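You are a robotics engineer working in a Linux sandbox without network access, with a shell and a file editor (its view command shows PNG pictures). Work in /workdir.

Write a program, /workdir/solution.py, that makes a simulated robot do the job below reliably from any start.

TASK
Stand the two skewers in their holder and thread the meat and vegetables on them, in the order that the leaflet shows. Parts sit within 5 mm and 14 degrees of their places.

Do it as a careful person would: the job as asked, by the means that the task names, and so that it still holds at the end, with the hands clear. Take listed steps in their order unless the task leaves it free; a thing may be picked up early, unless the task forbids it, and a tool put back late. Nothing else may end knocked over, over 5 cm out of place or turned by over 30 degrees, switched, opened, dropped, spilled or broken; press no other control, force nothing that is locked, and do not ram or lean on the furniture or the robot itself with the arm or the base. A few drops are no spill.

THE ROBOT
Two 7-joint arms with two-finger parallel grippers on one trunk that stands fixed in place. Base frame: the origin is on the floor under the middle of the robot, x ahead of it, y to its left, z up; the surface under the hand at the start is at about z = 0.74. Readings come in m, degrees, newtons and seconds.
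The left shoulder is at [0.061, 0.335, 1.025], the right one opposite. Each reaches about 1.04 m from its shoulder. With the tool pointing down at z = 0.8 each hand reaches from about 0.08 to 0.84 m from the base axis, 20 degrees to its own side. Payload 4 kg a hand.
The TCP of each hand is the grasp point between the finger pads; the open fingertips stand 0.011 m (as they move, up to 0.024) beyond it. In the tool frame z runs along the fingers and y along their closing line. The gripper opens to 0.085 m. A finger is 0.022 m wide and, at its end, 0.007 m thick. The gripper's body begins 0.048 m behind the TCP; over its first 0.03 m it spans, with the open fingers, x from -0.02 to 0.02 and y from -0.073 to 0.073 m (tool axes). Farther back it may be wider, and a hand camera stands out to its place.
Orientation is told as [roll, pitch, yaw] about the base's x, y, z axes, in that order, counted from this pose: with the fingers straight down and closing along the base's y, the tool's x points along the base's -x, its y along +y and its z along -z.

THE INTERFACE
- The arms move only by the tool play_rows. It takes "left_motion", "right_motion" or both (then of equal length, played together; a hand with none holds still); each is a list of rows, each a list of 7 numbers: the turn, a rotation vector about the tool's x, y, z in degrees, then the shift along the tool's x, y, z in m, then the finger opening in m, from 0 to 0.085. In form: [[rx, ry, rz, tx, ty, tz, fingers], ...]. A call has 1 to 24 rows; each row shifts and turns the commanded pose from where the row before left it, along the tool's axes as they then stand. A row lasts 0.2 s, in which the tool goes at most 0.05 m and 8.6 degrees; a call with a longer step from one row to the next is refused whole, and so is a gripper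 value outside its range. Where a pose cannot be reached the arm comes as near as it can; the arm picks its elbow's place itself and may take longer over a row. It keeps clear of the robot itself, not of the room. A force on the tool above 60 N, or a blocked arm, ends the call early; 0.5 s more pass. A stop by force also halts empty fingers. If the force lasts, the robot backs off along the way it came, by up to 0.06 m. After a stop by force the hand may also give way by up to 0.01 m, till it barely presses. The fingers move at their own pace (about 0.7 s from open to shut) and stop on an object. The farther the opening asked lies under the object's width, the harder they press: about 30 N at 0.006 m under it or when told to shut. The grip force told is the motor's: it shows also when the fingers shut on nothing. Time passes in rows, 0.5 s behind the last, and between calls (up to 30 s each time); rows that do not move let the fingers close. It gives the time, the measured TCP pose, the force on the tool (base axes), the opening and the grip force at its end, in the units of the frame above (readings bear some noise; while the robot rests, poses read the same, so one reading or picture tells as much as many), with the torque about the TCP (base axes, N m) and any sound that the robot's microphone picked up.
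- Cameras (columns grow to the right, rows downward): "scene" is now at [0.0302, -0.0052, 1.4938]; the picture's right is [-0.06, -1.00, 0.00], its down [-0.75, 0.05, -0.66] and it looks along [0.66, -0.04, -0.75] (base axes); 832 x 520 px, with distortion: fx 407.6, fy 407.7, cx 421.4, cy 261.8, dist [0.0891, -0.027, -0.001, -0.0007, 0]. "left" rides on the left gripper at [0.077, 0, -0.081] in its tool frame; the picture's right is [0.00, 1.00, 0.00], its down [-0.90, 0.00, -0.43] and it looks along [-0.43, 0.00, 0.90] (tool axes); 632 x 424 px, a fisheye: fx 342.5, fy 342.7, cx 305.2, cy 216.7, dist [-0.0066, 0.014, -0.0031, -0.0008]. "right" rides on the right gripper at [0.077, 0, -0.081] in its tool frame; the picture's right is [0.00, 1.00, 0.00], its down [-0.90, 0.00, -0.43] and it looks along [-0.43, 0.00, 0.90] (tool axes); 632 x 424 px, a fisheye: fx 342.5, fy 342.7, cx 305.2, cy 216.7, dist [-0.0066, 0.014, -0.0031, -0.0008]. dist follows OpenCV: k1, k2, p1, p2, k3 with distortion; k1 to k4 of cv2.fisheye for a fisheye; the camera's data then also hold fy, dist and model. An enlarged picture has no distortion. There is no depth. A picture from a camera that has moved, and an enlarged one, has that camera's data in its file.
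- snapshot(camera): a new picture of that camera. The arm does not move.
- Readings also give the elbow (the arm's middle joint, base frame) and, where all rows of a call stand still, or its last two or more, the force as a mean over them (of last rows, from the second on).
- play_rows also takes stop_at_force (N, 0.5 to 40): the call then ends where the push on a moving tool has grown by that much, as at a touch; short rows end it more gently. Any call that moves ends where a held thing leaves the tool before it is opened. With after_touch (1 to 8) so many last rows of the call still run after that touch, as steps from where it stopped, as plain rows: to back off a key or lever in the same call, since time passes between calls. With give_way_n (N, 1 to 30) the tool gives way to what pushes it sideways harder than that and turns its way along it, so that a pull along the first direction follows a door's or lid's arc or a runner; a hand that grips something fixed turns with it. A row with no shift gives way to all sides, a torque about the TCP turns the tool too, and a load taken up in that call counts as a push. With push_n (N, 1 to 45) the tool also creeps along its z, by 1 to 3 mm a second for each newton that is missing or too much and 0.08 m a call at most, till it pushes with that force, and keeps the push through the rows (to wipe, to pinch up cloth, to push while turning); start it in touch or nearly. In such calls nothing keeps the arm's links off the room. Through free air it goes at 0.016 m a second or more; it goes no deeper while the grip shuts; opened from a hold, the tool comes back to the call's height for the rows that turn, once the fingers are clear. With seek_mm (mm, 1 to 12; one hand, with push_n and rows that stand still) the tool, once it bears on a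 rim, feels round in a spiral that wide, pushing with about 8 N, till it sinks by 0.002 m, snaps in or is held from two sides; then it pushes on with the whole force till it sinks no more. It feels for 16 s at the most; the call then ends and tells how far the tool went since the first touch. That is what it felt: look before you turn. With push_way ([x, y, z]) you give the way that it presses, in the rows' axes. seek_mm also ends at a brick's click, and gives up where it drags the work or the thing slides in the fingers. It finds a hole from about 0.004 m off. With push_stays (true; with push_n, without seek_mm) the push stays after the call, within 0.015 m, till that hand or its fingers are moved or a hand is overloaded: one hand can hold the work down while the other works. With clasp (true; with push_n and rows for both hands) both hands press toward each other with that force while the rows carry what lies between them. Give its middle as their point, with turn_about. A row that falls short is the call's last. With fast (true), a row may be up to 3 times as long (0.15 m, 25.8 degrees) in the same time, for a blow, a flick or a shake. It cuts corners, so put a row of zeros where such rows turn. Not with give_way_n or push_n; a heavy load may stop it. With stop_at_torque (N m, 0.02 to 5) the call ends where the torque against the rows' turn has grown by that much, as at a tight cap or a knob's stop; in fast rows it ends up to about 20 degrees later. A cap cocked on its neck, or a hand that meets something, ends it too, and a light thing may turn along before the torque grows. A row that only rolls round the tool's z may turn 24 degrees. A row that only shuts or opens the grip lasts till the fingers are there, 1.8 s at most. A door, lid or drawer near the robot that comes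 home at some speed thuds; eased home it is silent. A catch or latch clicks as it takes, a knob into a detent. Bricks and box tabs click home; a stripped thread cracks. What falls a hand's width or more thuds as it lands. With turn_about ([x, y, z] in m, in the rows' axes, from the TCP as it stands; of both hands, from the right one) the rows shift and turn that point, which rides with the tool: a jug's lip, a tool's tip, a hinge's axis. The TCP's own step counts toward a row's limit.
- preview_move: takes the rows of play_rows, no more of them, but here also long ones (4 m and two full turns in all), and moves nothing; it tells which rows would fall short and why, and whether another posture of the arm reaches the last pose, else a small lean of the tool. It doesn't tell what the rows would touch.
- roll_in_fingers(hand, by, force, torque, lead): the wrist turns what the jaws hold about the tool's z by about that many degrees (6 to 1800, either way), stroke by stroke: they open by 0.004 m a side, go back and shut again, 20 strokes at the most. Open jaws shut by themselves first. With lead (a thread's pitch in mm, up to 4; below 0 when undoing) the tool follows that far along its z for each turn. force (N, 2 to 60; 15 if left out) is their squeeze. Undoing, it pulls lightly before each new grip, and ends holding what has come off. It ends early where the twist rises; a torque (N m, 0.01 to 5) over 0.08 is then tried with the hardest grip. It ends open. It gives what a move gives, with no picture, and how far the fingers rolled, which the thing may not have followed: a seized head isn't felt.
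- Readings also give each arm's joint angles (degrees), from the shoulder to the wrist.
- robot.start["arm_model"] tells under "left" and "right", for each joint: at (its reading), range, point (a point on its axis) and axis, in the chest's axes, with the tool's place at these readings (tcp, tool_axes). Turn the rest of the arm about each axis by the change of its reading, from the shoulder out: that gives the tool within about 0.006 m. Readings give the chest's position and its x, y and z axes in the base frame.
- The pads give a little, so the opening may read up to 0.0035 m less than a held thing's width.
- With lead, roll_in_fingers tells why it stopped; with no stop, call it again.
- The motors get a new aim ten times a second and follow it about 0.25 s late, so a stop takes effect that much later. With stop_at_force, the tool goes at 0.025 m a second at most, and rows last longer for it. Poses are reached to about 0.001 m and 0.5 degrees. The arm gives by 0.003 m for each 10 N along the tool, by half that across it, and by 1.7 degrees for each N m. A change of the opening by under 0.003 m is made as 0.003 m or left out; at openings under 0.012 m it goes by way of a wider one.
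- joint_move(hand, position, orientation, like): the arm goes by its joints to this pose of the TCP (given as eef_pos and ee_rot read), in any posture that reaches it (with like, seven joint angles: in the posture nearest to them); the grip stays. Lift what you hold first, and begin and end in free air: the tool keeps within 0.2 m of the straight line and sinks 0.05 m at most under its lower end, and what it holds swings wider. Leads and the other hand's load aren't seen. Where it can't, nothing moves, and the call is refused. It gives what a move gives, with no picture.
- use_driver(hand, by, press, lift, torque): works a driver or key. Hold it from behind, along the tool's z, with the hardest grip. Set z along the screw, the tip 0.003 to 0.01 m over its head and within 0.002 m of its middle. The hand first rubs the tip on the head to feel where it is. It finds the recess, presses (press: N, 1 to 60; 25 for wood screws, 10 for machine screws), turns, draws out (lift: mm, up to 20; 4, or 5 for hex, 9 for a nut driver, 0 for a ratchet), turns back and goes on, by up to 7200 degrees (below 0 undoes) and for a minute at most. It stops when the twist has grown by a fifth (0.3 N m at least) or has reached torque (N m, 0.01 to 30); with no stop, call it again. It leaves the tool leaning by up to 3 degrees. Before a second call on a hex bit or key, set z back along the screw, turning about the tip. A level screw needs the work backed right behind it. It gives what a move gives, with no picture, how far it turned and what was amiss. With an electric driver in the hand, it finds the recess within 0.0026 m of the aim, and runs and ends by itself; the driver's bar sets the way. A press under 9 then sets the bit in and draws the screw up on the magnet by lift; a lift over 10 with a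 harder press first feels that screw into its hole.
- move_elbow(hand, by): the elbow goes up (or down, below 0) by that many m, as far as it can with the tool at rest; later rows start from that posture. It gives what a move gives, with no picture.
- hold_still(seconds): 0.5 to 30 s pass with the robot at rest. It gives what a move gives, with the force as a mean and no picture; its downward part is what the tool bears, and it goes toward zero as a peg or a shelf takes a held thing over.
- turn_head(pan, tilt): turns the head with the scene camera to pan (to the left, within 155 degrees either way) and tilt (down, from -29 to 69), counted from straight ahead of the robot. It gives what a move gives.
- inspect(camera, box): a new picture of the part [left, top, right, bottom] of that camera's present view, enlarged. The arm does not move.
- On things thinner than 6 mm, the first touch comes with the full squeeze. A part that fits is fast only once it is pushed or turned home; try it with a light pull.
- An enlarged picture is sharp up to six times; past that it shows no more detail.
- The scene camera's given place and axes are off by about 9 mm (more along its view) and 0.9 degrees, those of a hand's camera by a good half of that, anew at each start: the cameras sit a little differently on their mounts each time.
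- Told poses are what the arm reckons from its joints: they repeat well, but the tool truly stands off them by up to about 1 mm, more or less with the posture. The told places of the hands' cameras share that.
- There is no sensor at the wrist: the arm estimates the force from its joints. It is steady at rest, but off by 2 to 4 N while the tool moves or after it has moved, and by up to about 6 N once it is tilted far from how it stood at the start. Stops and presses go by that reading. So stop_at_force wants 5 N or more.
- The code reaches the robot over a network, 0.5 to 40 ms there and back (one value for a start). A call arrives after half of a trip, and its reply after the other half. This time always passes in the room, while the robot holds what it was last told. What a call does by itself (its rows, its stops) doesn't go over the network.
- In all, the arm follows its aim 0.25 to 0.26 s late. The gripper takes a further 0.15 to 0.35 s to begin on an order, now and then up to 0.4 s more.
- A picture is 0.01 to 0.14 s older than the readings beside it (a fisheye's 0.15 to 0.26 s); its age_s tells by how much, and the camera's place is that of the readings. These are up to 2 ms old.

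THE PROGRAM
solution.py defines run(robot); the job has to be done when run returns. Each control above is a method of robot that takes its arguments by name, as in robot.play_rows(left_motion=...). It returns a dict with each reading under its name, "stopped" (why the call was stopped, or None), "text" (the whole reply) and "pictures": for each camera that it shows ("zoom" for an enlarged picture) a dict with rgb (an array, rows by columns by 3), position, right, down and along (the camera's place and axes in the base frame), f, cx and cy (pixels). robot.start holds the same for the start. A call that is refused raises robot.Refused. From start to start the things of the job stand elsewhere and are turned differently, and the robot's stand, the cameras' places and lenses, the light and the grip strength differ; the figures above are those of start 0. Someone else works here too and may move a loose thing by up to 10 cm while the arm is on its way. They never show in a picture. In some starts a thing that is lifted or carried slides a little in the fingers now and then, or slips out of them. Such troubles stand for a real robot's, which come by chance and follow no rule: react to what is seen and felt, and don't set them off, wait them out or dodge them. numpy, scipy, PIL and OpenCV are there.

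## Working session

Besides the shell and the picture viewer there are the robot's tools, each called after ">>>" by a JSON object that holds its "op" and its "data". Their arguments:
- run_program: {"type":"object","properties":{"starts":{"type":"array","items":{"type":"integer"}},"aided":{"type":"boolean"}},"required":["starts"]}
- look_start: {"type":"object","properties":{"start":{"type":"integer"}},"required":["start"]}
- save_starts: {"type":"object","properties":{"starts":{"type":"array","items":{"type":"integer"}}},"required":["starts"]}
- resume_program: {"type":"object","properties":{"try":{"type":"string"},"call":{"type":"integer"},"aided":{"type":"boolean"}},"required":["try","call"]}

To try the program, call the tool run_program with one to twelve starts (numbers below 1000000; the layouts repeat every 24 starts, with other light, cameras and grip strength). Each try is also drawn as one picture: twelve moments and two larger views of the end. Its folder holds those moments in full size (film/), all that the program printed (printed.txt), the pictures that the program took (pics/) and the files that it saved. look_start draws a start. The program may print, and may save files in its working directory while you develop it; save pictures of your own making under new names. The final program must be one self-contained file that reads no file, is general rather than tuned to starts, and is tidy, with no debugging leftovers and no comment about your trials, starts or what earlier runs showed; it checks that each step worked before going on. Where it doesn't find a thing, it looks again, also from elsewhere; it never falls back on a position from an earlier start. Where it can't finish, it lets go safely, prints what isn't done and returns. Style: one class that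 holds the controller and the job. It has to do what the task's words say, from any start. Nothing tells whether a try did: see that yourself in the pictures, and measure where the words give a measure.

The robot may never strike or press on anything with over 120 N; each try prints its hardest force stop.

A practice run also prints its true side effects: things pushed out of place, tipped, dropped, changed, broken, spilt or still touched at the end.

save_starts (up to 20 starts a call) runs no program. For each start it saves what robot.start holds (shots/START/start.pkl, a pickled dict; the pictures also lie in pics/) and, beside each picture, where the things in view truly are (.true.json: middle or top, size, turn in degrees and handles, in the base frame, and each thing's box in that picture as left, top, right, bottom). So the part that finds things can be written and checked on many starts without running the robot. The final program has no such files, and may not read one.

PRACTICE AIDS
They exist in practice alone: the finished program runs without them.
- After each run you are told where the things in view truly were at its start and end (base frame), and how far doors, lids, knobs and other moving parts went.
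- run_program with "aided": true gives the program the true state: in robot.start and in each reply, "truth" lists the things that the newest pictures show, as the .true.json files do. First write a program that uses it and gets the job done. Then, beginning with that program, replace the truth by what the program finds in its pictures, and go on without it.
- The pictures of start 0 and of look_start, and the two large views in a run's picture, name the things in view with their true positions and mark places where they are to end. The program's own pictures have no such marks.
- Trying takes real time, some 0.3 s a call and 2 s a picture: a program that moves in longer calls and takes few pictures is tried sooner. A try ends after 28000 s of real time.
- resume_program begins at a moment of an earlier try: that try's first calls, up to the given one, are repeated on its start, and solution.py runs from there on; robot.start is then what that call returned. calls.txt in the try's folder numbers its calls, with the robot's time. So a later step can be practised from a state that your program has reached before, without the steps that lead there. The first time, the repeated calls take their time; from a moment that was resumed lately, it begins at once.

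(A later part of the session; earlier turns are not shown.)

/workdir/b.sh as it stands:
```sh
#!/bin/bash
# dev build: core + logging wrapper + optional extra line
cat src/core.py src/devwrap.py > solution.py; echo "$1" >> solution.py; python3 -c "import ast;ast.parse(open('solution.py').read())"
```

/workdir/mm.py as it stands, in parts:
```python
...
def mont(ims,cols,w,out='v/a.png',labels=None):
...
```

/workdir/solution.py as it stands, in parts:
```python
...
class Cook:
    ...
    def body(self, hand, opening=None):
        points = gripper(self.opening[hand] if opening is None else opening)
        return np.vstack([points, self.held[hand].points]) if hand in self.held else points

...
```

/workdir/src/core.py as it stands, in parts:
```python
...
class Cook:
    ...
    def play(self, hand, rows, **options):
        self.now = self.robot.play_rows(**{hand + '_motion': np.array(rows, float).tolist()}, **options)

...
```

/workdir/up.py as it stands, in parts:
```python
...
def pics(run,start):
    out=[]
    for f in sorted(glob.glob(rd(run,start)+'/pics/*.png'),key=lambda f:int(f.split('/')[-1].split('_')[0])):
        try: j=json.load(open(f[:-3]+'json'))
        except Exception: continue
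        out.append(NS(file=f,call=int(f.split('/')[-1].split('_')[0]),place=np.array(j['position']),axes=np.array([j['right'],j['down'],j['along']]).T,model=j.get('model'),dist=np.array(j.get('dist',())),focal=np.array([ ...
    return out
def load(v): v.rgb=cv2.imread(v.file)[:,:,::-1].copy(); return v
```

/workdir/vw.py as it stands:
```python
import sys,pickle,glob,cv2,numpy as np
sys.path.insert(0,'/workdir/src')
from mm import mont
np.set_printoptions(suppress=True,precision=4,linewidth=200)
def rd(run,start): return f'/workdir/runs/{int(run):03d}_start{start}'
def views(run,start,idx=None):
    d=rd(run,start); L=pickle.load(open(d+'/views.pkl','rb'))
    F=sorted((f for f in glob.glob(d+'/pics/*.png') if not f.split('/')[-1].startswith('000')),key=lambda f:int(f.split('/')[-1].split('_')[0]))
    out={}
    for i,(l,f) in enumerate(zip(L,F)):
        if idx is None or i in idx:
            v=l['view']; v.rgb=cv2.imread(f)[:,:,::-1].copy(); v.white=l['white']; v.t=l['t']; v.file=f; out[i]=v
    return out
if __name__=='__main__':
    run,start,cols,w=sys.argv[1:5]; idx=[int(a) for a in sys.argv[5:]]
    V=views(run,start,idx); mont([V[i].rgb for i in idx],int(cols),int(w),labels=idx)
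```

View /workdir/runs/052_start125/film.png

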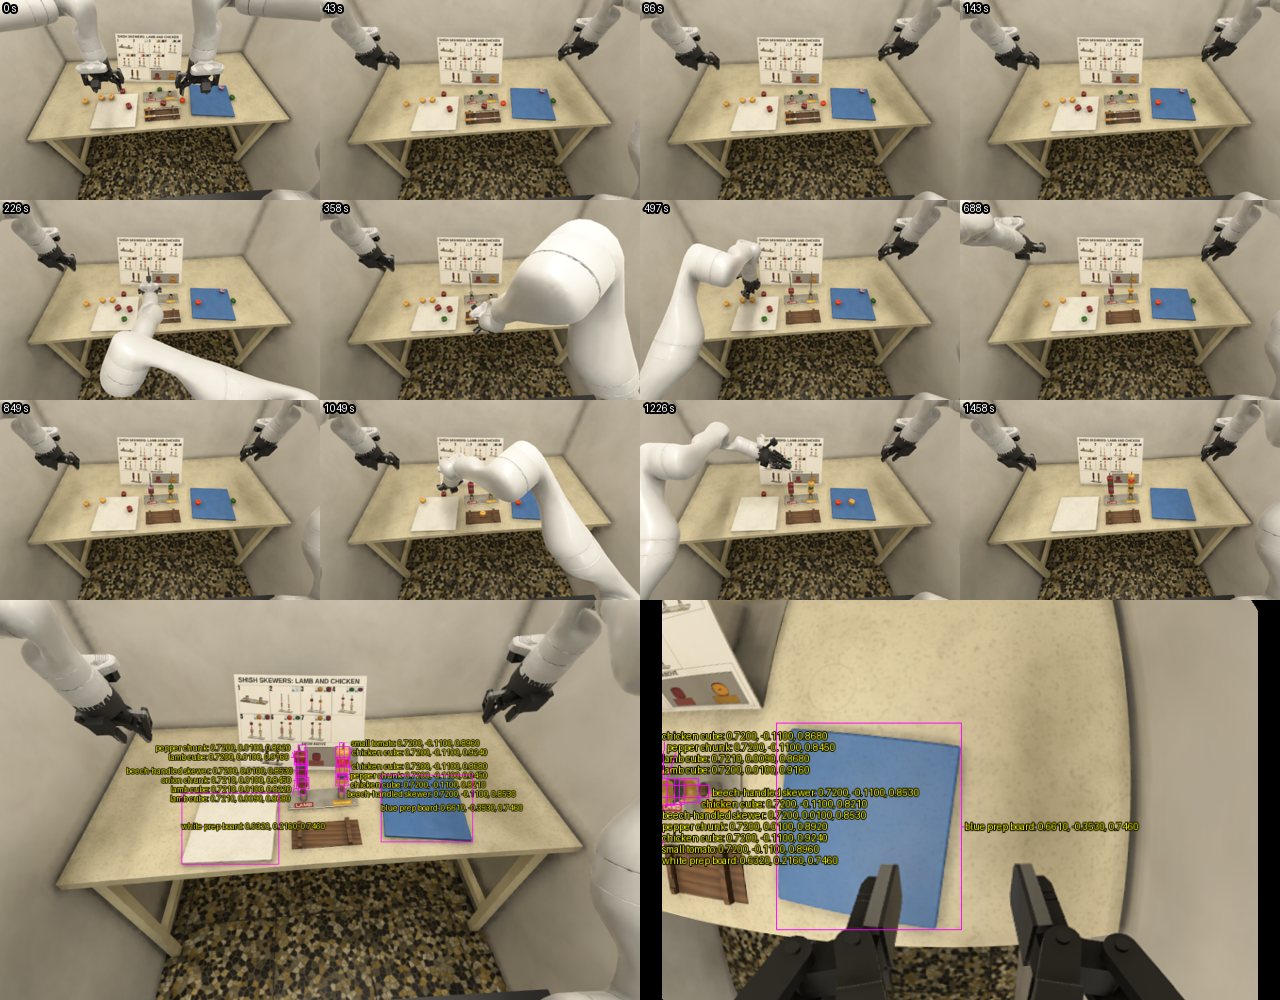

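```bash
cd /workdir && cmp solution.py runs/052_start125/solution.py && cmp solution.py src/core.py && grep -n "def set_in_socket" -B18 -A72 solution.py | cut -c1-130 && grep -n "has moved" -B16 -A3 solution.py | head -70; cat up.py
```

```text
1503-        self.move(hand, [self.hover(grasp.pose)], step=.025)
1504-
1505-    def stand(self, skewer):
1506-        """Stands a skewer in a socket; one that lies awkwardly is only laid back."""
1507-        self.examine_skewer(skewer)
1508-        standing = self.plan_standing(skewer, ((-20, .008), (-20, .005), (-10, .005)))
1509-        laying = None if standing else self.plan_laying(skewer)
1510-        grasp = standing or laying or self.plan_standing(skewer, ((-10, .004), (-3, .003)))
1511-        if not grasp:
1512-            raise RuntimeError('there is no way to take the skewer')
1513-        self.take_skewer(skewer, grasp)
1514-        if laying:
1515-            self.put(grasp.hand, grasp.laid)
1516-            self.failures += 1
1517-        else:
1518-            self.berths.append(skewer)
1519-            self.set_in_socket(grasp)
1520-
1521:    def set_in_socket(self, grasp):
1522-        """Swings a held skewer upright and lowers its handle into a socket."""
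1523-        hand, socket = grasp.hand, grasp.socket
1524-        self.go(hand, grasp.shown, then=grasp.then)
1525-        point, way = self.skewer_in_hand(hand, grasp.point, grasp.way)
1526-        by_edges = self.now[hand + '_grip_width'] > (BLADE_WIDE + BLADE_THIN) / 2
1527-        over, seated = self.inserting(hand, socket, point, way, by_edges)
1528-        self.go(hand, over, then=[seated])
1529-        self.occupied.add(socket)
1530-        if not self.insert(hand, seated):
1531-            self.occupied.remove(socket)
1532-            raise RuntimeError('the handle does not go into the socket')
1533-        del self.held[hand]
1534-        self.back_off(hand, .03)
1535-
1536-    def stands(self, socket):
1537-        """Whether the scene camera sees a handle in a socket."""
1538-        for hand in SIDE:
1539-            self.park(hand)
1540-        handle = lifted(self.sockets[socket], RIM + .008)
1541-        view = self.zoom('scene', handle, .05)
1542-        front = handle + unit((view.place - handle) * (1, 1, 0)) * HANDLE_RADIUS
1543-        patch = front + lattice((0, -.003, -.003), (0, .003, .003), .001)
1544-        return self.share(view, patch, 'handle', 'chicken', 'rest') > .6
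1545-
1546-    def square(self, hand):
1547-        """Pinches a standing blade flat, so that it lies along the holder; tells whether there is one.
1548-        A blade that is caught by its edges is turned for the next try."""
1549-        pose = self.threading_pose(hand, lifted(self.sockets[hand], TIP - .07))
1550-        turned = pose + (0, 0, 0, 75 * SIDE[hand], 0, 0)
1551-        self.go(hand, shifted(pose, -unit(axes(pose)[:, 2] * (1, 1, 0)) * .07), .024, [pose, turned, pose])
1552-        self.move(hand, [pose], touch=9)
1553-        self.fingers(hand, 0)
1554-        width = self.now[hand + '_grip_width']
1555-        if width > BLADE_THIN + .0009:
1556-            self.move(hand, [turned])
1557-            self.fingers(hand, .024)
1558-            self.move(hand, [pose])
1559-            raise RuntimeError('the %s blade stood askew' % hand)
1560-        self.back_off(hand, .03)
1561-        return width > BLADE_THIN - .0009
1562-
1563-    def skewer_in_hand(self, hand, point, way):
1564-        """Measures with the scene camera how a hanging skewer lies in the fingers."""
1565-        pose = self.pose(hand)
1566-        tool = axes(pose)
1567-        middle = pose[:3] + tool @ (point - way * (GRIP_AT - HANDLE / 2))
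1568-        ends = [middle + tool @ way * along for along in (-HANDLE / 2, HANDLE / 2)]
1569-        seen = self.silhouette(self.zoom('scene', ends, .035), ('handle', 'chicken', 'rest'), ends, .026)
1570-        found, direction = self.fit_handle([seen], middle, tool @ way, tool.T[::2])
1571-        if np.linalg.norm(found - middle) < .0022 and angle(direction, tool @ way) < 3:
1572-            return point, way
1573-        if np.linalg.norm(found - middle) > .018 or angle(direction, tool @ way) > 18:
1574-            raise RuntimeError('the skewer has slid too far in the fingers')
1575-        return (found + direction * (GRIP_AT - HANDLE / 2) - pose[:3]) @ tool, direction @ tool
1576-
1577-    def insert(self, hand, seated):
1578-        """Lowers a handle to the socket's floor, trying round about if it meets the rim; tells
1579-        whether it went in."""
1580-        for x, y in ((0, 0), (.0025, 0), (-.0025, 0), (0, .0025), (0, -.0025)):
1581-            over = shifted(seated, (x, y, RIM - PLATE + .008))
1582-            self.move(hand, [over])
1583-            self.settle(hand, over)
1584-            touched = self.move(hand, [shifted(seated, (x, y, -.004))], touch=7)
1585-            if self.pose(hand)[2] < seated[2] + .012 or not touched:
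1586-                return True
1587-        return False
1588-
1589-    def back_off(self, hand, opening):
1590-        """Opens the fingers round a standing skewer and draws them away from it."""
1591-        self.fingers(hand, opening)
1592-        pose = self.pose(hand)
1593-        self.move(hand, [shifted(pose, UP * .012 - unit(axes(pose)[:, 2] * (1, 1, 0)) * .07)], step=.025)
1091-    def locate(self, piece, sights):
1092-        """Fits a piece's pose to its silhouettes, starting from where its slot shows, or else with the
1093-        piece on its side."""
1094-        depth = FOOD[piece.kind][0][2]
1095-        centre, turns = sighted(sights), [spin(UP, turn) for turn in (0, 45, 90, 135)]
1096-        holes = [turn[:, 0] for turn in turns]
1097-        best = max((s for s in sights if s.slot is not None), key=lambda s: cv2.contourArea(s.slot), default=None)
1098-        if best:
1099-            line = ray(best.view, best.slot.mean(0))
1100-            aside = best.view.place + line * ((centre - best.view.place) @ line) - centre
1101-            holes = [unit(aside - line * np.sqrt(max(depth ** 2 - aside @ aside, (depth / 5) ** 2)))]
1102-        guesses = [Rotation.align_vectors([hole], [UP])[0].as_matrix() @ turn for hole, turn in product(holes, turns)]
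1103-        centre, turned = self.fit_piece(piece.kind, sights, centre, guesses)
1104-        sights = [self.sight(s.view, piece.kind, centre, .023) for s in sights]
1105-        centre, turned = self.fit_piece(piece.kind, sights, centre, [turned])
1106-        if np.linalg.norm(centre - piece.centre) > .025:
1107:            raise RuntimeError('the %s has moved' % piece.kind)
1108-        self.set_pose(piece, centre, turned)
1109-
1110-    def set_pose(self, piece, centre, turned):
--
1276-                    break
1277-            else:
1278-                return
1279-        raise RuntimeError('the %s hand found nothing to hold' % hand)
1280-
1281-    def take(self, piece, grasp):
1282-        """Goes over a piece, makes sure that it is still there, goes down and pinches it."""
1283-        hand = grasp.hand
1284-        self.park(OTHER[hand])
1285-        self.go(hand, self.hover(grasp.pose), grasp.opening, [grasp.pose])
1286-        seen = self.sight(self.zoom(hand, piece.centre, .035), piece.kind, piece.centre, .028)
1287-        centre, turned = self.fit_piece(piece.kind, [seen], piece.centre, [piece.axes], 1.2)
1288-        line = unit(centre - seen.view.place)
1289-        shift = centre - piece.centre
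1290-        shift -= line * shift[2] / line[2]
1291-        if np.linalg.norm(shift) > .005 or (piece.flat and abs(turned[:, 0] @ piece.axes[:, 0]) < .97):
1292:            raise RuntimeError('the %s has moved' % piece.kind)
1293-        piece.centre, grasp.pose = piece.centre + shift, shifted(grasp.pose, shift)
1294-        if self.move(hand, [grasp.pose], touch=9) and self.pose(hand)[2] > grasp.pose[2] + .003:
1295-            raise RuntimeError('the fingers met something on their way to the %s' % piece.kind)
--
1479-                grasp.laid = shifted(pose, UP * short)
1480-                if (short < .016 and self.comfortable(hand, grasp.laid)
1481-                        and self.dip(hand, grasp.laid, grasp.body, grasp.route)):
1482-                    return grasp
1483-        return None
1484-
1485-    def take_skewer(self, skewer, grasp):
1486-        """Goes over a skewer, makes sure that it is still there, goes down, grips it and lifts it."""
1487-        hand = grasp.hand
1488-        self.park(OTHER[hand])
1489-        self.go(hand, self.hover(grasp.pose), grasp.opening, [grasp.pose])
1490-        if grasp.width == BLADE_WIDE and grasp.way[0] > 0:
1491-            ahead = grasp.pose[:3] + axes(grasp.pose) @ (grasp.point + grasp.way * .03)
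1492-            strength, found = stripe(self.zoom(hand, ahead, .03), ahead - skewer.way * .014, ahead + skewer.way * .014,
1493-                                     BLADE_WIDTHS, .005)
1494-            if not self.failures and (strength < .4 or np.linalg.norm(found - ahead) > .004):
1495:                raise RuntimeError('the skewer has moved')
1496-        if self.move(hand, [grasp.pose], touch=9) and self.pose(hand)[2] > grasp.pose[2] + .002:
1497-            raise RuntimeError('the fingers met something on their way to the skewer')
1498-        self.fingers(hand, 0)
"""Pictures of an unaided run (no devwrap): pics(run,start) -> list of views with told cameras."""
from vw import *
import json,core as C
from types import SimpleNamespace as NS
def pics(run,start):
    out=[]
    for f in sorted(glob.glob(rd(run,start)+'/pics/*.png'),key=lambda f:int(f.split('/')[-1].split('_')[0])):
        try: j=json.load(open(f[:-3]+'json'))
        except Exception: continue
        out.append(NS(file=f,call=int(f.split('/')[-1].split('_')[0]),place=np.array(j['position']),axes=np.array([j['right'],j['down'],j['along']]).T,model=j.get('model'),dist=np.array(j.get('dist',())),focal=np.array([j['f'],j.get('fy',j['f'])]),centre=np.array([j['cx'],j['cy']]),classes=None,rgb=None))
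    return out
def load(v): v.rgb=cv2.imread(v.file)[:,:,::-1].copy(); return v
```

```bash
cd /workdir && grep -n "def recover" -A32 solution.py && cat > t125.py <<'E'
from up import *
import mm
T={int(l.split()[0]):float(l.split()[1]) for l in open('runs/052_start125/calls.txt')}
P=[v for v in pics(52,125) if 195<T.get(v.call,0)<400]
print([(v.call,int(T[v.call]),'S' if v.place[2]>1.3 else 'h') for v in P])
S=[v for v in P if v.place[2]>1.3][:20]
mm.mont([load(v).rgb for v in S],5,320,labels=['%d t%d'%(v.call,T[v.call]) for v in S])
E
python3 t125.py; cat mm.py | head -20
```

```text
1739:    def recover(self):
1740-        """Puts back what a hand holds, or lets go and rises."""
1741-        for hand in SIDE:
1742-            if hand in self.held:
1743-                if self.pose(hand)[2] < TIP + .04:
1744-                    self.move(hand, [shifted(self.pose(hand), UP * .025)])
1745-                self.put(hand, shifted(self.held[hand].home, UP * .001))
1746-                self.unchecked.discard(hand)
1747-            pose = self.pose(hand)
1748-            opening = max(self.opening[hand], min(OPEN, self.now[hand + '_grip_width'] + .008))
1749-            if pose[2] < TIP + .04 and any(np.linalg.norm(pose[:2] - self.sockets[s]) < .025 for s in self.occupied):
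1750-                self.back_off(hand, max(opening, .05))
1751-            elif pose[2] < RIM + .025 or self.holding(hand):
1752-                self.fingers(hand, opening)
1753-                self.move(hand, [self.hover(pose)])
1754-
1755-    def persist(self, done, step, *arguments):
1756-        """Repeats a step till something is done; tells whether it was."""
1757-        self.failures, troubled = 0, False
1758-        for _ in range(50):
1759-            if done() or self.failures > 15:
1760-                break
1761-            try:
1762-                if troubled:
1763-                    self.recover()
1764-                troubled = False
1765-                step(*arguments)
1766-            except self.troubles as trouble:
1767-                print(trouble)
1768-                self.failures += 1
1769-                troubled = True
1770-        return done()
1771-
[(129, 214, 'S'), (130, 215, 'S'), (134, 220, 'h'), (137, 224, 'h'), (141, 228, 'h'), (152, 246, 'S'), (188, 302, 'S'), (189, 303, 'S'), (190, 304, 'S'), (191, 305, 'S'), (194, 309, 'h'), (197, 313, 'h'), (201, 317, 'h'), (212, 339, 'S'), (243, 389, 'S')]
import sys,pickle,cv2,numpy as np,glob
def run_dir(n): return glob.glob(f'/workdir/runs/{int(n):03d}_*')[0]
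def log(n): return pickle.load(open(run_dir(n)+'/log.pkl','rb'))
def mont(ims,cols,w,out='v/a.png',labels=None):
    T=[]
    for k,im in enumerate(ims):
        s=w/im.shape[1]; im=cv2.resize(np.ascontiguousarray(im),None,fx=s,fy=s,interpolation=cv2.INTER_AREA if s<1 else cv2.INTER_CUBIC)
        if labels is not None: cv2.putText(im,str(labels[k]),(4,16),0,.55,(255,0,255),2)
        T.append(im)
    rows=[]
    for i in range(0,len(T),cols):
        r=T[i:i+cols]; H=max(t.shape[0] for t in r); row=np.zeros((H,w*cols,3),np.uint8)
        for j,t in enumerate(r): row[:t.shape[0],j*w:j*w+t.shape[1]]=t[:,:w]
        rows.append(row)
    cv2.imwrite('/workdir/'+out,np.vstack(rows)[:,:,::-1])
if __name__=='__main__':
    L=log(sys.argv[1]); cols=int(sys.argv[2]); w=int(sys.argv[3])
    idx=[int(a) for a in sys.argv[4:]] or range(len(L))
    mont([L[i]['pic']['rgb'] for i in idx],cols,w,labels=[f"{i} {L[i]['tag']}" for i in idx])
```

View /workdir/v/a.png

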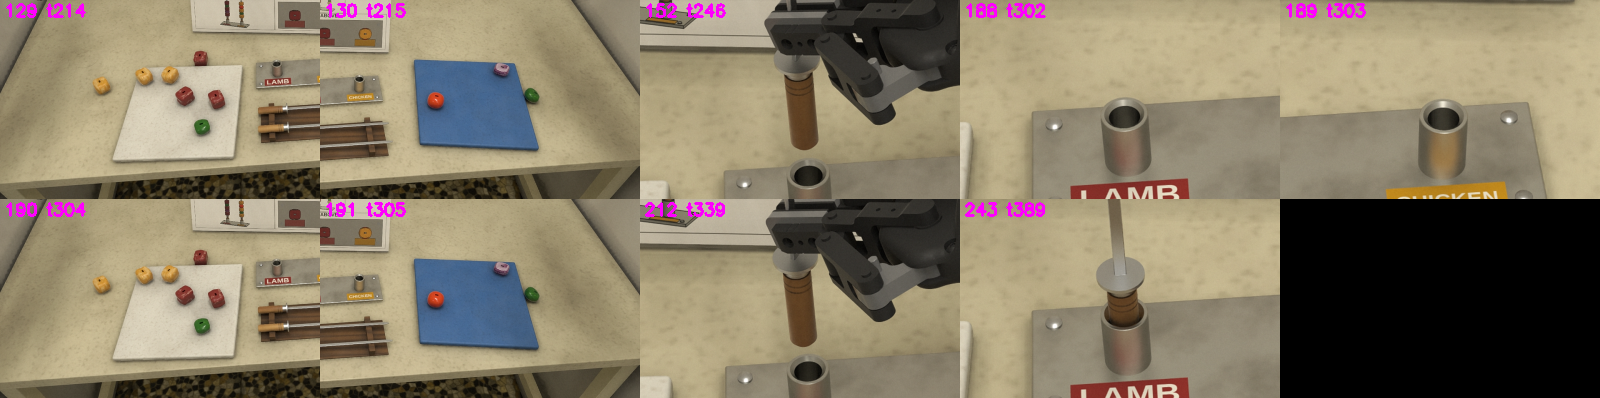

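```bash
cd /workdir && sed -n '150,190p;210,243p' runs/052_start125/calls.txt | tr '\n' ';' | sed 's/play_rows/p/g'; ./b.sh "_OPT['stop']=lambda s: s.now['t']>800"
```

```text
150 239.7 s p;151 240.8 s p;152 246.3 s p;153 249.1 s p;154 250.2 s p;155 251.5 s p;156 255.5 s p;157 257.2 s move_elbow;158 257.2 s inspect;159 257.3 s inspect;160 257.4 s inspect;161 257.4 s inspect;162 259.5 s p;163 262.9 s p;164 262.9 s inspect;165 264.9 s p;166 266.3 s p;167 266.3 s inspect;168 268.2 s p;169 273.0 s p;170 273.0 s inspect;171 275.7 s p;172 277.1 s p;173 278.4 s p;174 280.0 s move_elbow;175 284.6 s p;176 285.9 s move_elbow;177 287.2 s p;178 288.6 s p;179 291.1 s p;180 291.1 s inspect;181 294.1 s p;182 295.2 s p;183 296.4 s p;184 297.5 s p;185 298.6 s p;186 299.7 s p;187 301.2 s p;188 302.3 s p;189 303.4 s p;190 304.5 s p;210 331.7 s p;211 335.5 s p;212 339.2 s p;213 340.5 s p;214 341.6 s p;215 343.2 s p;216 346.9 s p;217 346.9 s inspect;218 347.0 s inspect;219 349.3 s p;220 352.6 s p;221 352.7 s inspect;222 354.7 s p;223 356.1 s p;224 356.1 s inspect;225 357.9 s p;226 362.6 s p;227 362.6 s inspect;228 365.4 s p;229 366.5 s p;230 367.8 s p;231 371.6 s p;232 372.9 s p;233 375.4 s p;234 375.4 s inspect;235 378.0 s p;236 379.1 s p;237 380.3 s p;238 381.4 s p;239 382.5 s p;240 383.6 s p;241 386.4 s p;242 387.5 s p;243 389.1 s p;
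```

>>> {"op": "run_program", "data": {"starts": [125], "aided": true}}

```text
start 125: the program ran to its end; ended at 837 s after 504 calls; force stops 0; side effects: none; picture: runs/053_start125/film.png
truly, at the start (base frame, m): beech-handled skewer middle [0.556, -0.053, 0.759], turned 180.0 degrees; beech-handled skewer middle [0.604, -0.053, 0.759], turned -180.0 degrees; lamb cube middle [0.774, 0.189, 0.754], turned 174.0 degrees; onion chunk middle [0.738, -0.444, 0.761], turned -122.0 degrees; lamb cube middle [0.651, -0.063, 0.754], turned 68.0 degrees; pepper chunk middle [0.659, -0.49, 0.754], turned -115.0 degrees; lamb cube middle [0.637, 0.142, 0.766], turned -156.0 degrees; chicken cube middle [0.72, 0.309, 0.765], turned -141.0 degrees; pepper chunk middle [0.774, -0.049, 0.752], turned -175.0 degrees; chicken cube middle [0.711, 0.406, 0.754], turned 32.0 degrees; small tomato middle [0.663, -0.182, 0.755], turned -7.0 degrees; chicken cube middle [0.718, 0.251, 0.765], turned 154.0 degrees; white prep board middle [0.632, 0.216, 0.746], turned -93.0 degrees; blue prep board middle [0.661, -0.353, 0.746], turned -98.0 degrees
truly, at the end (base frame, m): beech-handled skewer middle [0.72, -0.11, 0.853], turned -90.0 degrees; beech-handled skewer middle [0.72, 0.01, 0.853], turned -90.0 degrees; lamb cube middle [0.774, 0.189, 0.754], turned 174.0 degrees; onion chunk middle [0.72, 0.01, 0.845], turned -93.0 degrees; lamb cube middle [0.72, 0.01, 0.822], turned 90.0 degrees; pepper chunk middle [0.659, -0.49, 0.754], turned -115.0 degrees; lamb cube middle [0.637, 0.142, 0.766], turned -156.0 degrees; chicken cube middle [0.72, 0.309, 0.765], turned -141.0 degrees; pepper chunk middle [0.719, -0.11, 0.845], turned -90.0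 degrees; chicken cube middle [0.711, 0.406, 0.754], turned 32.0 degrees; small tomato middle [0.653, -0.27, 0.766], turned -111.0 degrees; chicken cube middle [0.72, -0.11, 0.821], turned -92.0 degrees; blue prep board middle [0.661, -0.353, 0.746], turned -98.0 degrees; white prep board middle [0.632, 0.216, 0.746], turned -93.0 degrees
t 837 real 1427 pics 115 standing 2 threaded [2, 2] ['240 the handle does not go into the socket']
```

```bash
cd /workdir && cp src/core.py solution.py; f=runs/053_start125/out.txt; grep "holder" $f | head -2 | cut -c1-400; awk '/> stand/{p=1} /> take /{if(p)exit} p' $f | grep -v "pic \|strayed" | cut -c1-250 | awk '/> stand|skewer|->|> insert|TROUBLE|!!|fingers|middle|blade/{print;k=0;if(/> insert/)ins=1; if(/TROUBLE|fingers/)ins=0;next} ins{print}' | head -90
```

```text
  holder [ 0.7209 -0.0504  0.2855] {'left': array([0.7206, 0.0098]), 'right': array([ 0.7212, -0.1106])} {'left': '[2.4 5.6 -14.1]', 'right': '[9.7 -3.3 -2.5]', 'scene': '[9.1 2.5 -13.9]'} {'scene': array([ 0.0426, -0.113 ]), 'left': array([ 0.0387, -0.1065]), 'right': array([ 0.0544, -0.1081])}
179/381 > stand {middle=[605.9 31.9 758.0] way=[5.1 -1000.0 0.0] strength=0.44701466}
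179/381 > examine_skewer {middle=[605.9 31.9 758.0] way=[5.1 -1000.0 0.0] strength=0.44701466}
   fingers r (0.0850) 0.0847 0.1
   {middle=[603.8 26.9 758.6] way=[6.8 -1000.0 2.3] strength=0.44701466} TRUE [0.604, -0.053, 0.759] err [0.3 -1.1 -0.2] yaw -180.0 tilt 90
188/395 > plan_standing {middle=[603.8 26.9 758.6] way=[6.8 -1000.0 2.3] strength=0.44701466} ((-20, 0.0080), (-20, 0.0050), (-10, 0.0050))
  396 -> {hand=right pose=[604.2 -37.8 774.5|90 0 -20] width=0.0060 way=[939.7 -0.0 -342.0] socket=left}
   fingers r (0.0240) 0.0241 0.0
   fingers r (0) 0.0061 34.1
212/434 > skewer_in_hand right [0.0 -0.0 16.7] [939.7 -0.0 -342.0]
  435 -> ([0.0 -0.0 16.7], [939.7 -0.0 -342.0])
216/439 > insert right [704.9 9.7 836.7|180 0 70]
   mv 217 r 1 [704.9 9.7 879.7|180 0 70] err [-0.1 -0.4 -0.3] q [ 76  69  56  99 -36 -17 -30] ey 0.05 g 6.1 34.1 
   mv 219 r 1 [704.9 9.7 879.7|180 0 70] err [0.3 0.6 0.6] q [ 76  69  56  99 -36 -18 -30] ey 0.05 g 6.1 33.4 
   mv 220 r 1 [704.9 9.7 879.7|180 0 70] err [0.2 -0.5 -0.3] q [ 76  69  56  99 -36 -18 -30] ey 0.05 g 6.1 33.6 
   mv 221 r 1 [704.9 9.7 879.7|180 0 70] err [0.1 0.5 -0.3] q [ 76  69  56  99 -36 -18 -30] ey 0.05 g 6.1 34.1 
   !! ['stopped in row 1 (right hand): the force on the tool changed by as much as was asked; the commanded pose now l'] F [-0.8, -0.7, -1.1] g 0.0061 34.1
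   mv 222 r 1 [704.9 9.7 832.7|180 0 70] err [1.0 0.2 37.6] q [ 76  70  55  99 -36 -18 -30] ey 0.05 g 6.1 34.1 STOP
   mv 223 r 1 [707.4 9.7 879.7|180 0 70] err [-1.4 -0.0 0.1] q [ 76  70  56  98 -37 -17 -30] ey 0.05 g 6.1 33.9 
   mv 224 r 1 [707.4 9.7 879.7|180 0 70] err [0.1 -0.0 0.1] q [ 76  69  56  99 -36 -18 -30] ey 0.05 g 6.1 33.9 
   !! ['stopped in row 1 (right hand): the force on the tool changed by as much as was asked; the commanded pose now l'] F [-0.3, -0.6, -2.1] g 0.0061 33.9
   mv 226 r 1 [707.4 9.7 832.7|180 0 70] err [0.6 0.3 37.4] q [ 75  70  55  98 -36 -18 -30] ey 0.05 g 6.1 33.9 STOP
   mv 227 r 1 [702.4 9.7 879.7|180 0 70] err [-0.2 -0.1 -0.0] q [ 77  69  56  99 -37 -17 -30] ey 0.05 g 6.1 34.1 
   !! ['stopped in row 1 (right hand): the force on the tool changed by as much as was asked; the commanded pose now l'] F [-1.2, 0.5, -0.7] g 0.0061 34.1
   mv 228 r 1 [702.4 9.7 832.7|180 0 70] err [0.2 -0.4 37.4] q [ 76  71  56  99 -38 -18 -30] ey 0.05 g 6.1 34.1 STOP
   mv 230 r 1 [704.9 12.2 879.7|180 0 70] err [-1.2 -0.0 0.4] q [ 76  69  56  99 -36 -18 -29] ey 0.05 g 6.1 33.9 
   mv 231 r 1 [704.9 12.2 879.7|180 0 70] err [0.5 0.1 -0.7] q [ 76  69  56  99 -36 -18 -29] ey 0.05 g 6.1 34.0 
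   mv 232 r 1 [704.9 12.2 879.7|180 0 70] err [0.4 -0.0 0.3] q [ 76  69  56  98 -36 -17 -29] ey 0.05 g 6.1 34.3 
   mv 233 r 1 [704.9 12.2 879.7|180 0 70] err [-0.8 0.2 -0.2] q [ 76  69  56  98 -37 -16 -29] ey 0.05 g 6.1 34.2 
   !! ['stopped in row 1 (right hand): the force on the tool changed by as much as was asked; the commanded pose now l'] F [-2.9, -2.7, -2.5] g 0.0061 33.8
   mv 234 r 1 [704.9 12.2 832.7|180 0 70] err [0.5 0.2 37.4] q [ 76  71  56  98 -38 -18 -30] ey 0.06 g 6.1 33.8 STOP
   mv 236 r 1 [704.9 7.2 879.7|180 0 70] err [-0.7 0.3 -0.1] q [ 76  68  55  99 -36 -18 -29] ey 0.05 g 6.1 34.1 
   mv 237 r 1 [704.9 7.2 879.7|180 0 70] err [0.1 -0.9 -0.0] q [ 76  69  56  99 -36 -18 -29] ey 0.05 g 6.1 34.1 
   mv 238 r 1 [704.9 7.2 879.7|180 0 70] err [-0.2 0.4 -0.2] q [ 76  69  56  99 -36 -18 -29] ey 0.05 g 6.1 33.9 
   mv 239 r 1 [704.9 7.2 879.7|180 0 70] err [0.7 0.3 0.6] q [ 76  69  56  99 -36 -18 -29] ey 0.05 g 6.1 33.5 
   !! ['stopped in row 1 (right hand): the force on the tool changed by as much as was asked; the commanded pose now l'] F [-0.2, 1.2, -0.8] g 0.0061 34.1
   mv 240 r 1 [704.9 7.2 832.7|180 0 70] err [0.5 0.4 37.5] q [ 76  70  55  99 -37 -19 -30] ey 0.05 g 6.1 34.1 STOP
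TROUBLE the handle does not go into the socket
   fingers r (0.0270) 0.0269 0.0
257/494 > survey skewer
   la[649 210] la[778 192] la[640 143] ch[720 254] ch[722 313] ch[707 407] pe[570 169] pe[ 665 -495] on[ 740 -447] to[ 656 -272] ({middle=[604.9 33.0 758.0] way=[1.3 -1000.0 0.0] strength=0.42431018}, {middle=[557.5 28.8 758.0] way=[-1.2 -1000.0 0.0]
257/498 > stand {middle=[604.9 33.0 758.0] way=[1.3 -1000.0 0.0] strength=0.42431018}
257/498 > examine_skewer {middle=[604.9 33.0 758.0] way=[1.3 -1000.0 0.0] strength=0.42431018}
   fingers r (0.0850) 0.0847 0.0
   {middle=[604.1 26.3 760.1] way=[2.0 -1000.0 3.0] strength=0.42431018} TRUE [0.603, -0.052, 0.759] err [1.3 -2.7 1.4] yaw 180.0 tilt 90
266/511 > plan_standing {middle=[604.1 26.3 760.1] way=[2.0 -1000.0 3.0] strength=0.42431018} ((-20, 0.0080), (-20, 0.0050), (-10, 0.0050))
  511 -> {hand=right pose=[604.3 -38.4 776.0|90 0 -20] width=0.0060 way=[939.7 -0.0 -342.0] socket=left}
   fingers r (0.0240) 0.0241 0.0
   fingers r (0) 0.0061 34.3
291/547 > skewer_in_hand right [-0.0 -0.0 16.7] [939.7 -0.0 -342.0]
  549 -> ([-1.8 -0.0 19.2], [942.5 -0.0 -334.1])
296/558 > insert right [703.1 9.7 839.1|180 0 70]
   mv 297 r 1 [703.1 9.7 882.1|180 0 70] err [0.3 -0.4 -0.0] q [ 71  63  45  99 -49 -25 -10] ey 0.02 g 6.1 34.5 
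   mv 298 r 1 [703.1 9.7 882.1|180 0 70] err [0.1 0.9 0.1] q [ 71  64  45  99 -50 -24  -9] ey 0.03 g 6.1 34.1 
   mv 299 r 1 [703.1 9.7 882.1|180 0 70] err [0.3 -0.2 -0.1] q [ 70  63  44 100 -48 -26 -10] ey 0.02 g 6.1 34.4 
   mv 302 r 1 [703.1 9.7 835.1|180 0 70] err [1.7 -3.4 3.2] q [ 70  69  43  98 -51 -28 -12] ey 0.04 g 6.1 34.4 
   fingers r (0.0300) 0.0299 0.1
   fingers l (0.0240) 0.0245 0.1
   fingers l (0) 0.0024 29.4
   fingers l (0.0300) 0.0299 0.1
327/601 > survey skewer
   la[649 210] la[777 192] la[639 143] ch[719 253] ch[722 313] ch[707 407] pe[570 169] pe[ 665 -495] on[ 740 -448] to[ 656 -272] ({middle=[557.5 28.5 758.0] way=[9.3 -1000.0 0.0] strength=0.33202025})
331/609 > stand {middle=[557.5 28.5 758.0] way=[9.3 -1000.0 0.0] strength=0.33202025}
331/609 > examine_skewer {middle=[557.5 28.5 758.0] way=[9.3 -1000.0 0.0] strength=0.33202025}
   fingers r (0.0850) 0.0853 0.1
   {middle=[556.4 26.9 758.7] way=[1.0 -1000.0 -0.4] strength=0.33202025} TRUE [0.556, -0.053, 0.759] err [0.5 -1.1 -0.3] yaw 180.0 tilt 90
340/621 > plan_standing {middle=[556.4 26.9 758.7] way=[1.0 -1000.0 -0.4] strength=0.33202025} ((-20, 0.0080), (-20, 0.0050), (-10, 0.0050))
  621 -> {hand=right pose=[556.5 -37.8 774.4|90 0 -20] width=0.0060 way=[939.7 -0.0 -342.0] socket=right}
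   fingers r (0.0240) 0.0241 0.1
   fingers r (0) 0.0061 34.4
360/639 > skewer_in_hand right [-0.0 0.0 16.7] [939.7 -0.0 -342.0]
  641 -> ([-0.0 0.0 16.7], [939.7 -0.0 -342.0])
363/645 > insert right [705.5 -110.7 836.7|180 0 70]
   mv 364 r 1 [705.5 -110.7 879.7|180 0 70] err [-0.4 -0.2 0.5] q [ 55  56  35 114 -26 -42 -20] ey -0.04 g 6.1 33.7 
   mv 366 r 1 [705.5 -110.7 879.7|180 0 70] err [0.1 0.1 -0.2] q [ 55  56  35 113 -26 -42 -20] ey -0.04 g 6.1 34.1 
   mv 368 r 1 [705.5 -110.7 832.7|180 0 70] err [0.8 -2.3 3.7] q [ 54  62  33 112 -28 -46 -22] ey -0.03 g 6.1 33.6 
   fingers r (0.0300) 0.0299 0.1
   fingers r (0.0240) 0.0241 0.0
   fingers r (0) 0.0024 29.8
   fingers r (0.0300) 0.0299 0.1
395/676 > find_blade left
   fingers l (0.0850) 0.0853 0.1
  blade [719.8 10.3] vs socket [-0.8 0.5]
```

```bash
cd /workdir && cmp solution.py runs/052_start130/solution.py && echo "same as tested file" && python3 -c "import ast;t=ast.parse(open('solution.py').read());print([n.name for n in t.body if isinstance(n,ast.ClassDef)], t.body[-1].name)"; grep -nE "open\(|pickle|truth|imwrite|_OPT|TODO" solution.py | wc -l; wc -l solution.py; for d in runs/052_start*; do echo "$(basename $d): $(sort $d/printed.txt | uniq -c | tr -s ' ' | tr '\n' ';')"; done
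```

```text
same as tested file
['Cook'] run
0
1797 solution.py
052_start1034:  1 Both skewers stand and are threaded.;
052_start1049:  1 Both skewers stand and are threaded.;
052_start111:  1 Both skewers stand and are threaded.;
052_start121:  1 Both skewers stand and are threaded.;
052_start122:  1 Both skewers stand and are threaded.;
052_start123:  1 Both skewers stand and are threaded.; 1 the lamb has slid in the fingers; 1 what the right hand carried slipped out;
052_start125:  1 Both skewers stand and are threaded.; 3 the chicken has moved; 1 the handle does not go into the socket; 1 the tomato has moved;
052_start126:  1 Both skewers stand and are threaded.; 2 what the right hand carried slipped out;
052_start127:  1 Both skewers stand and are threaded.; 2 what the left hand carried slipped out;
052_start128:  1 Both skewers stand and are threaded.;
052_start129:  1 Both skewers stand and are threaded.;
052_start130:  1 Both skewers stand and are threaded.;
```

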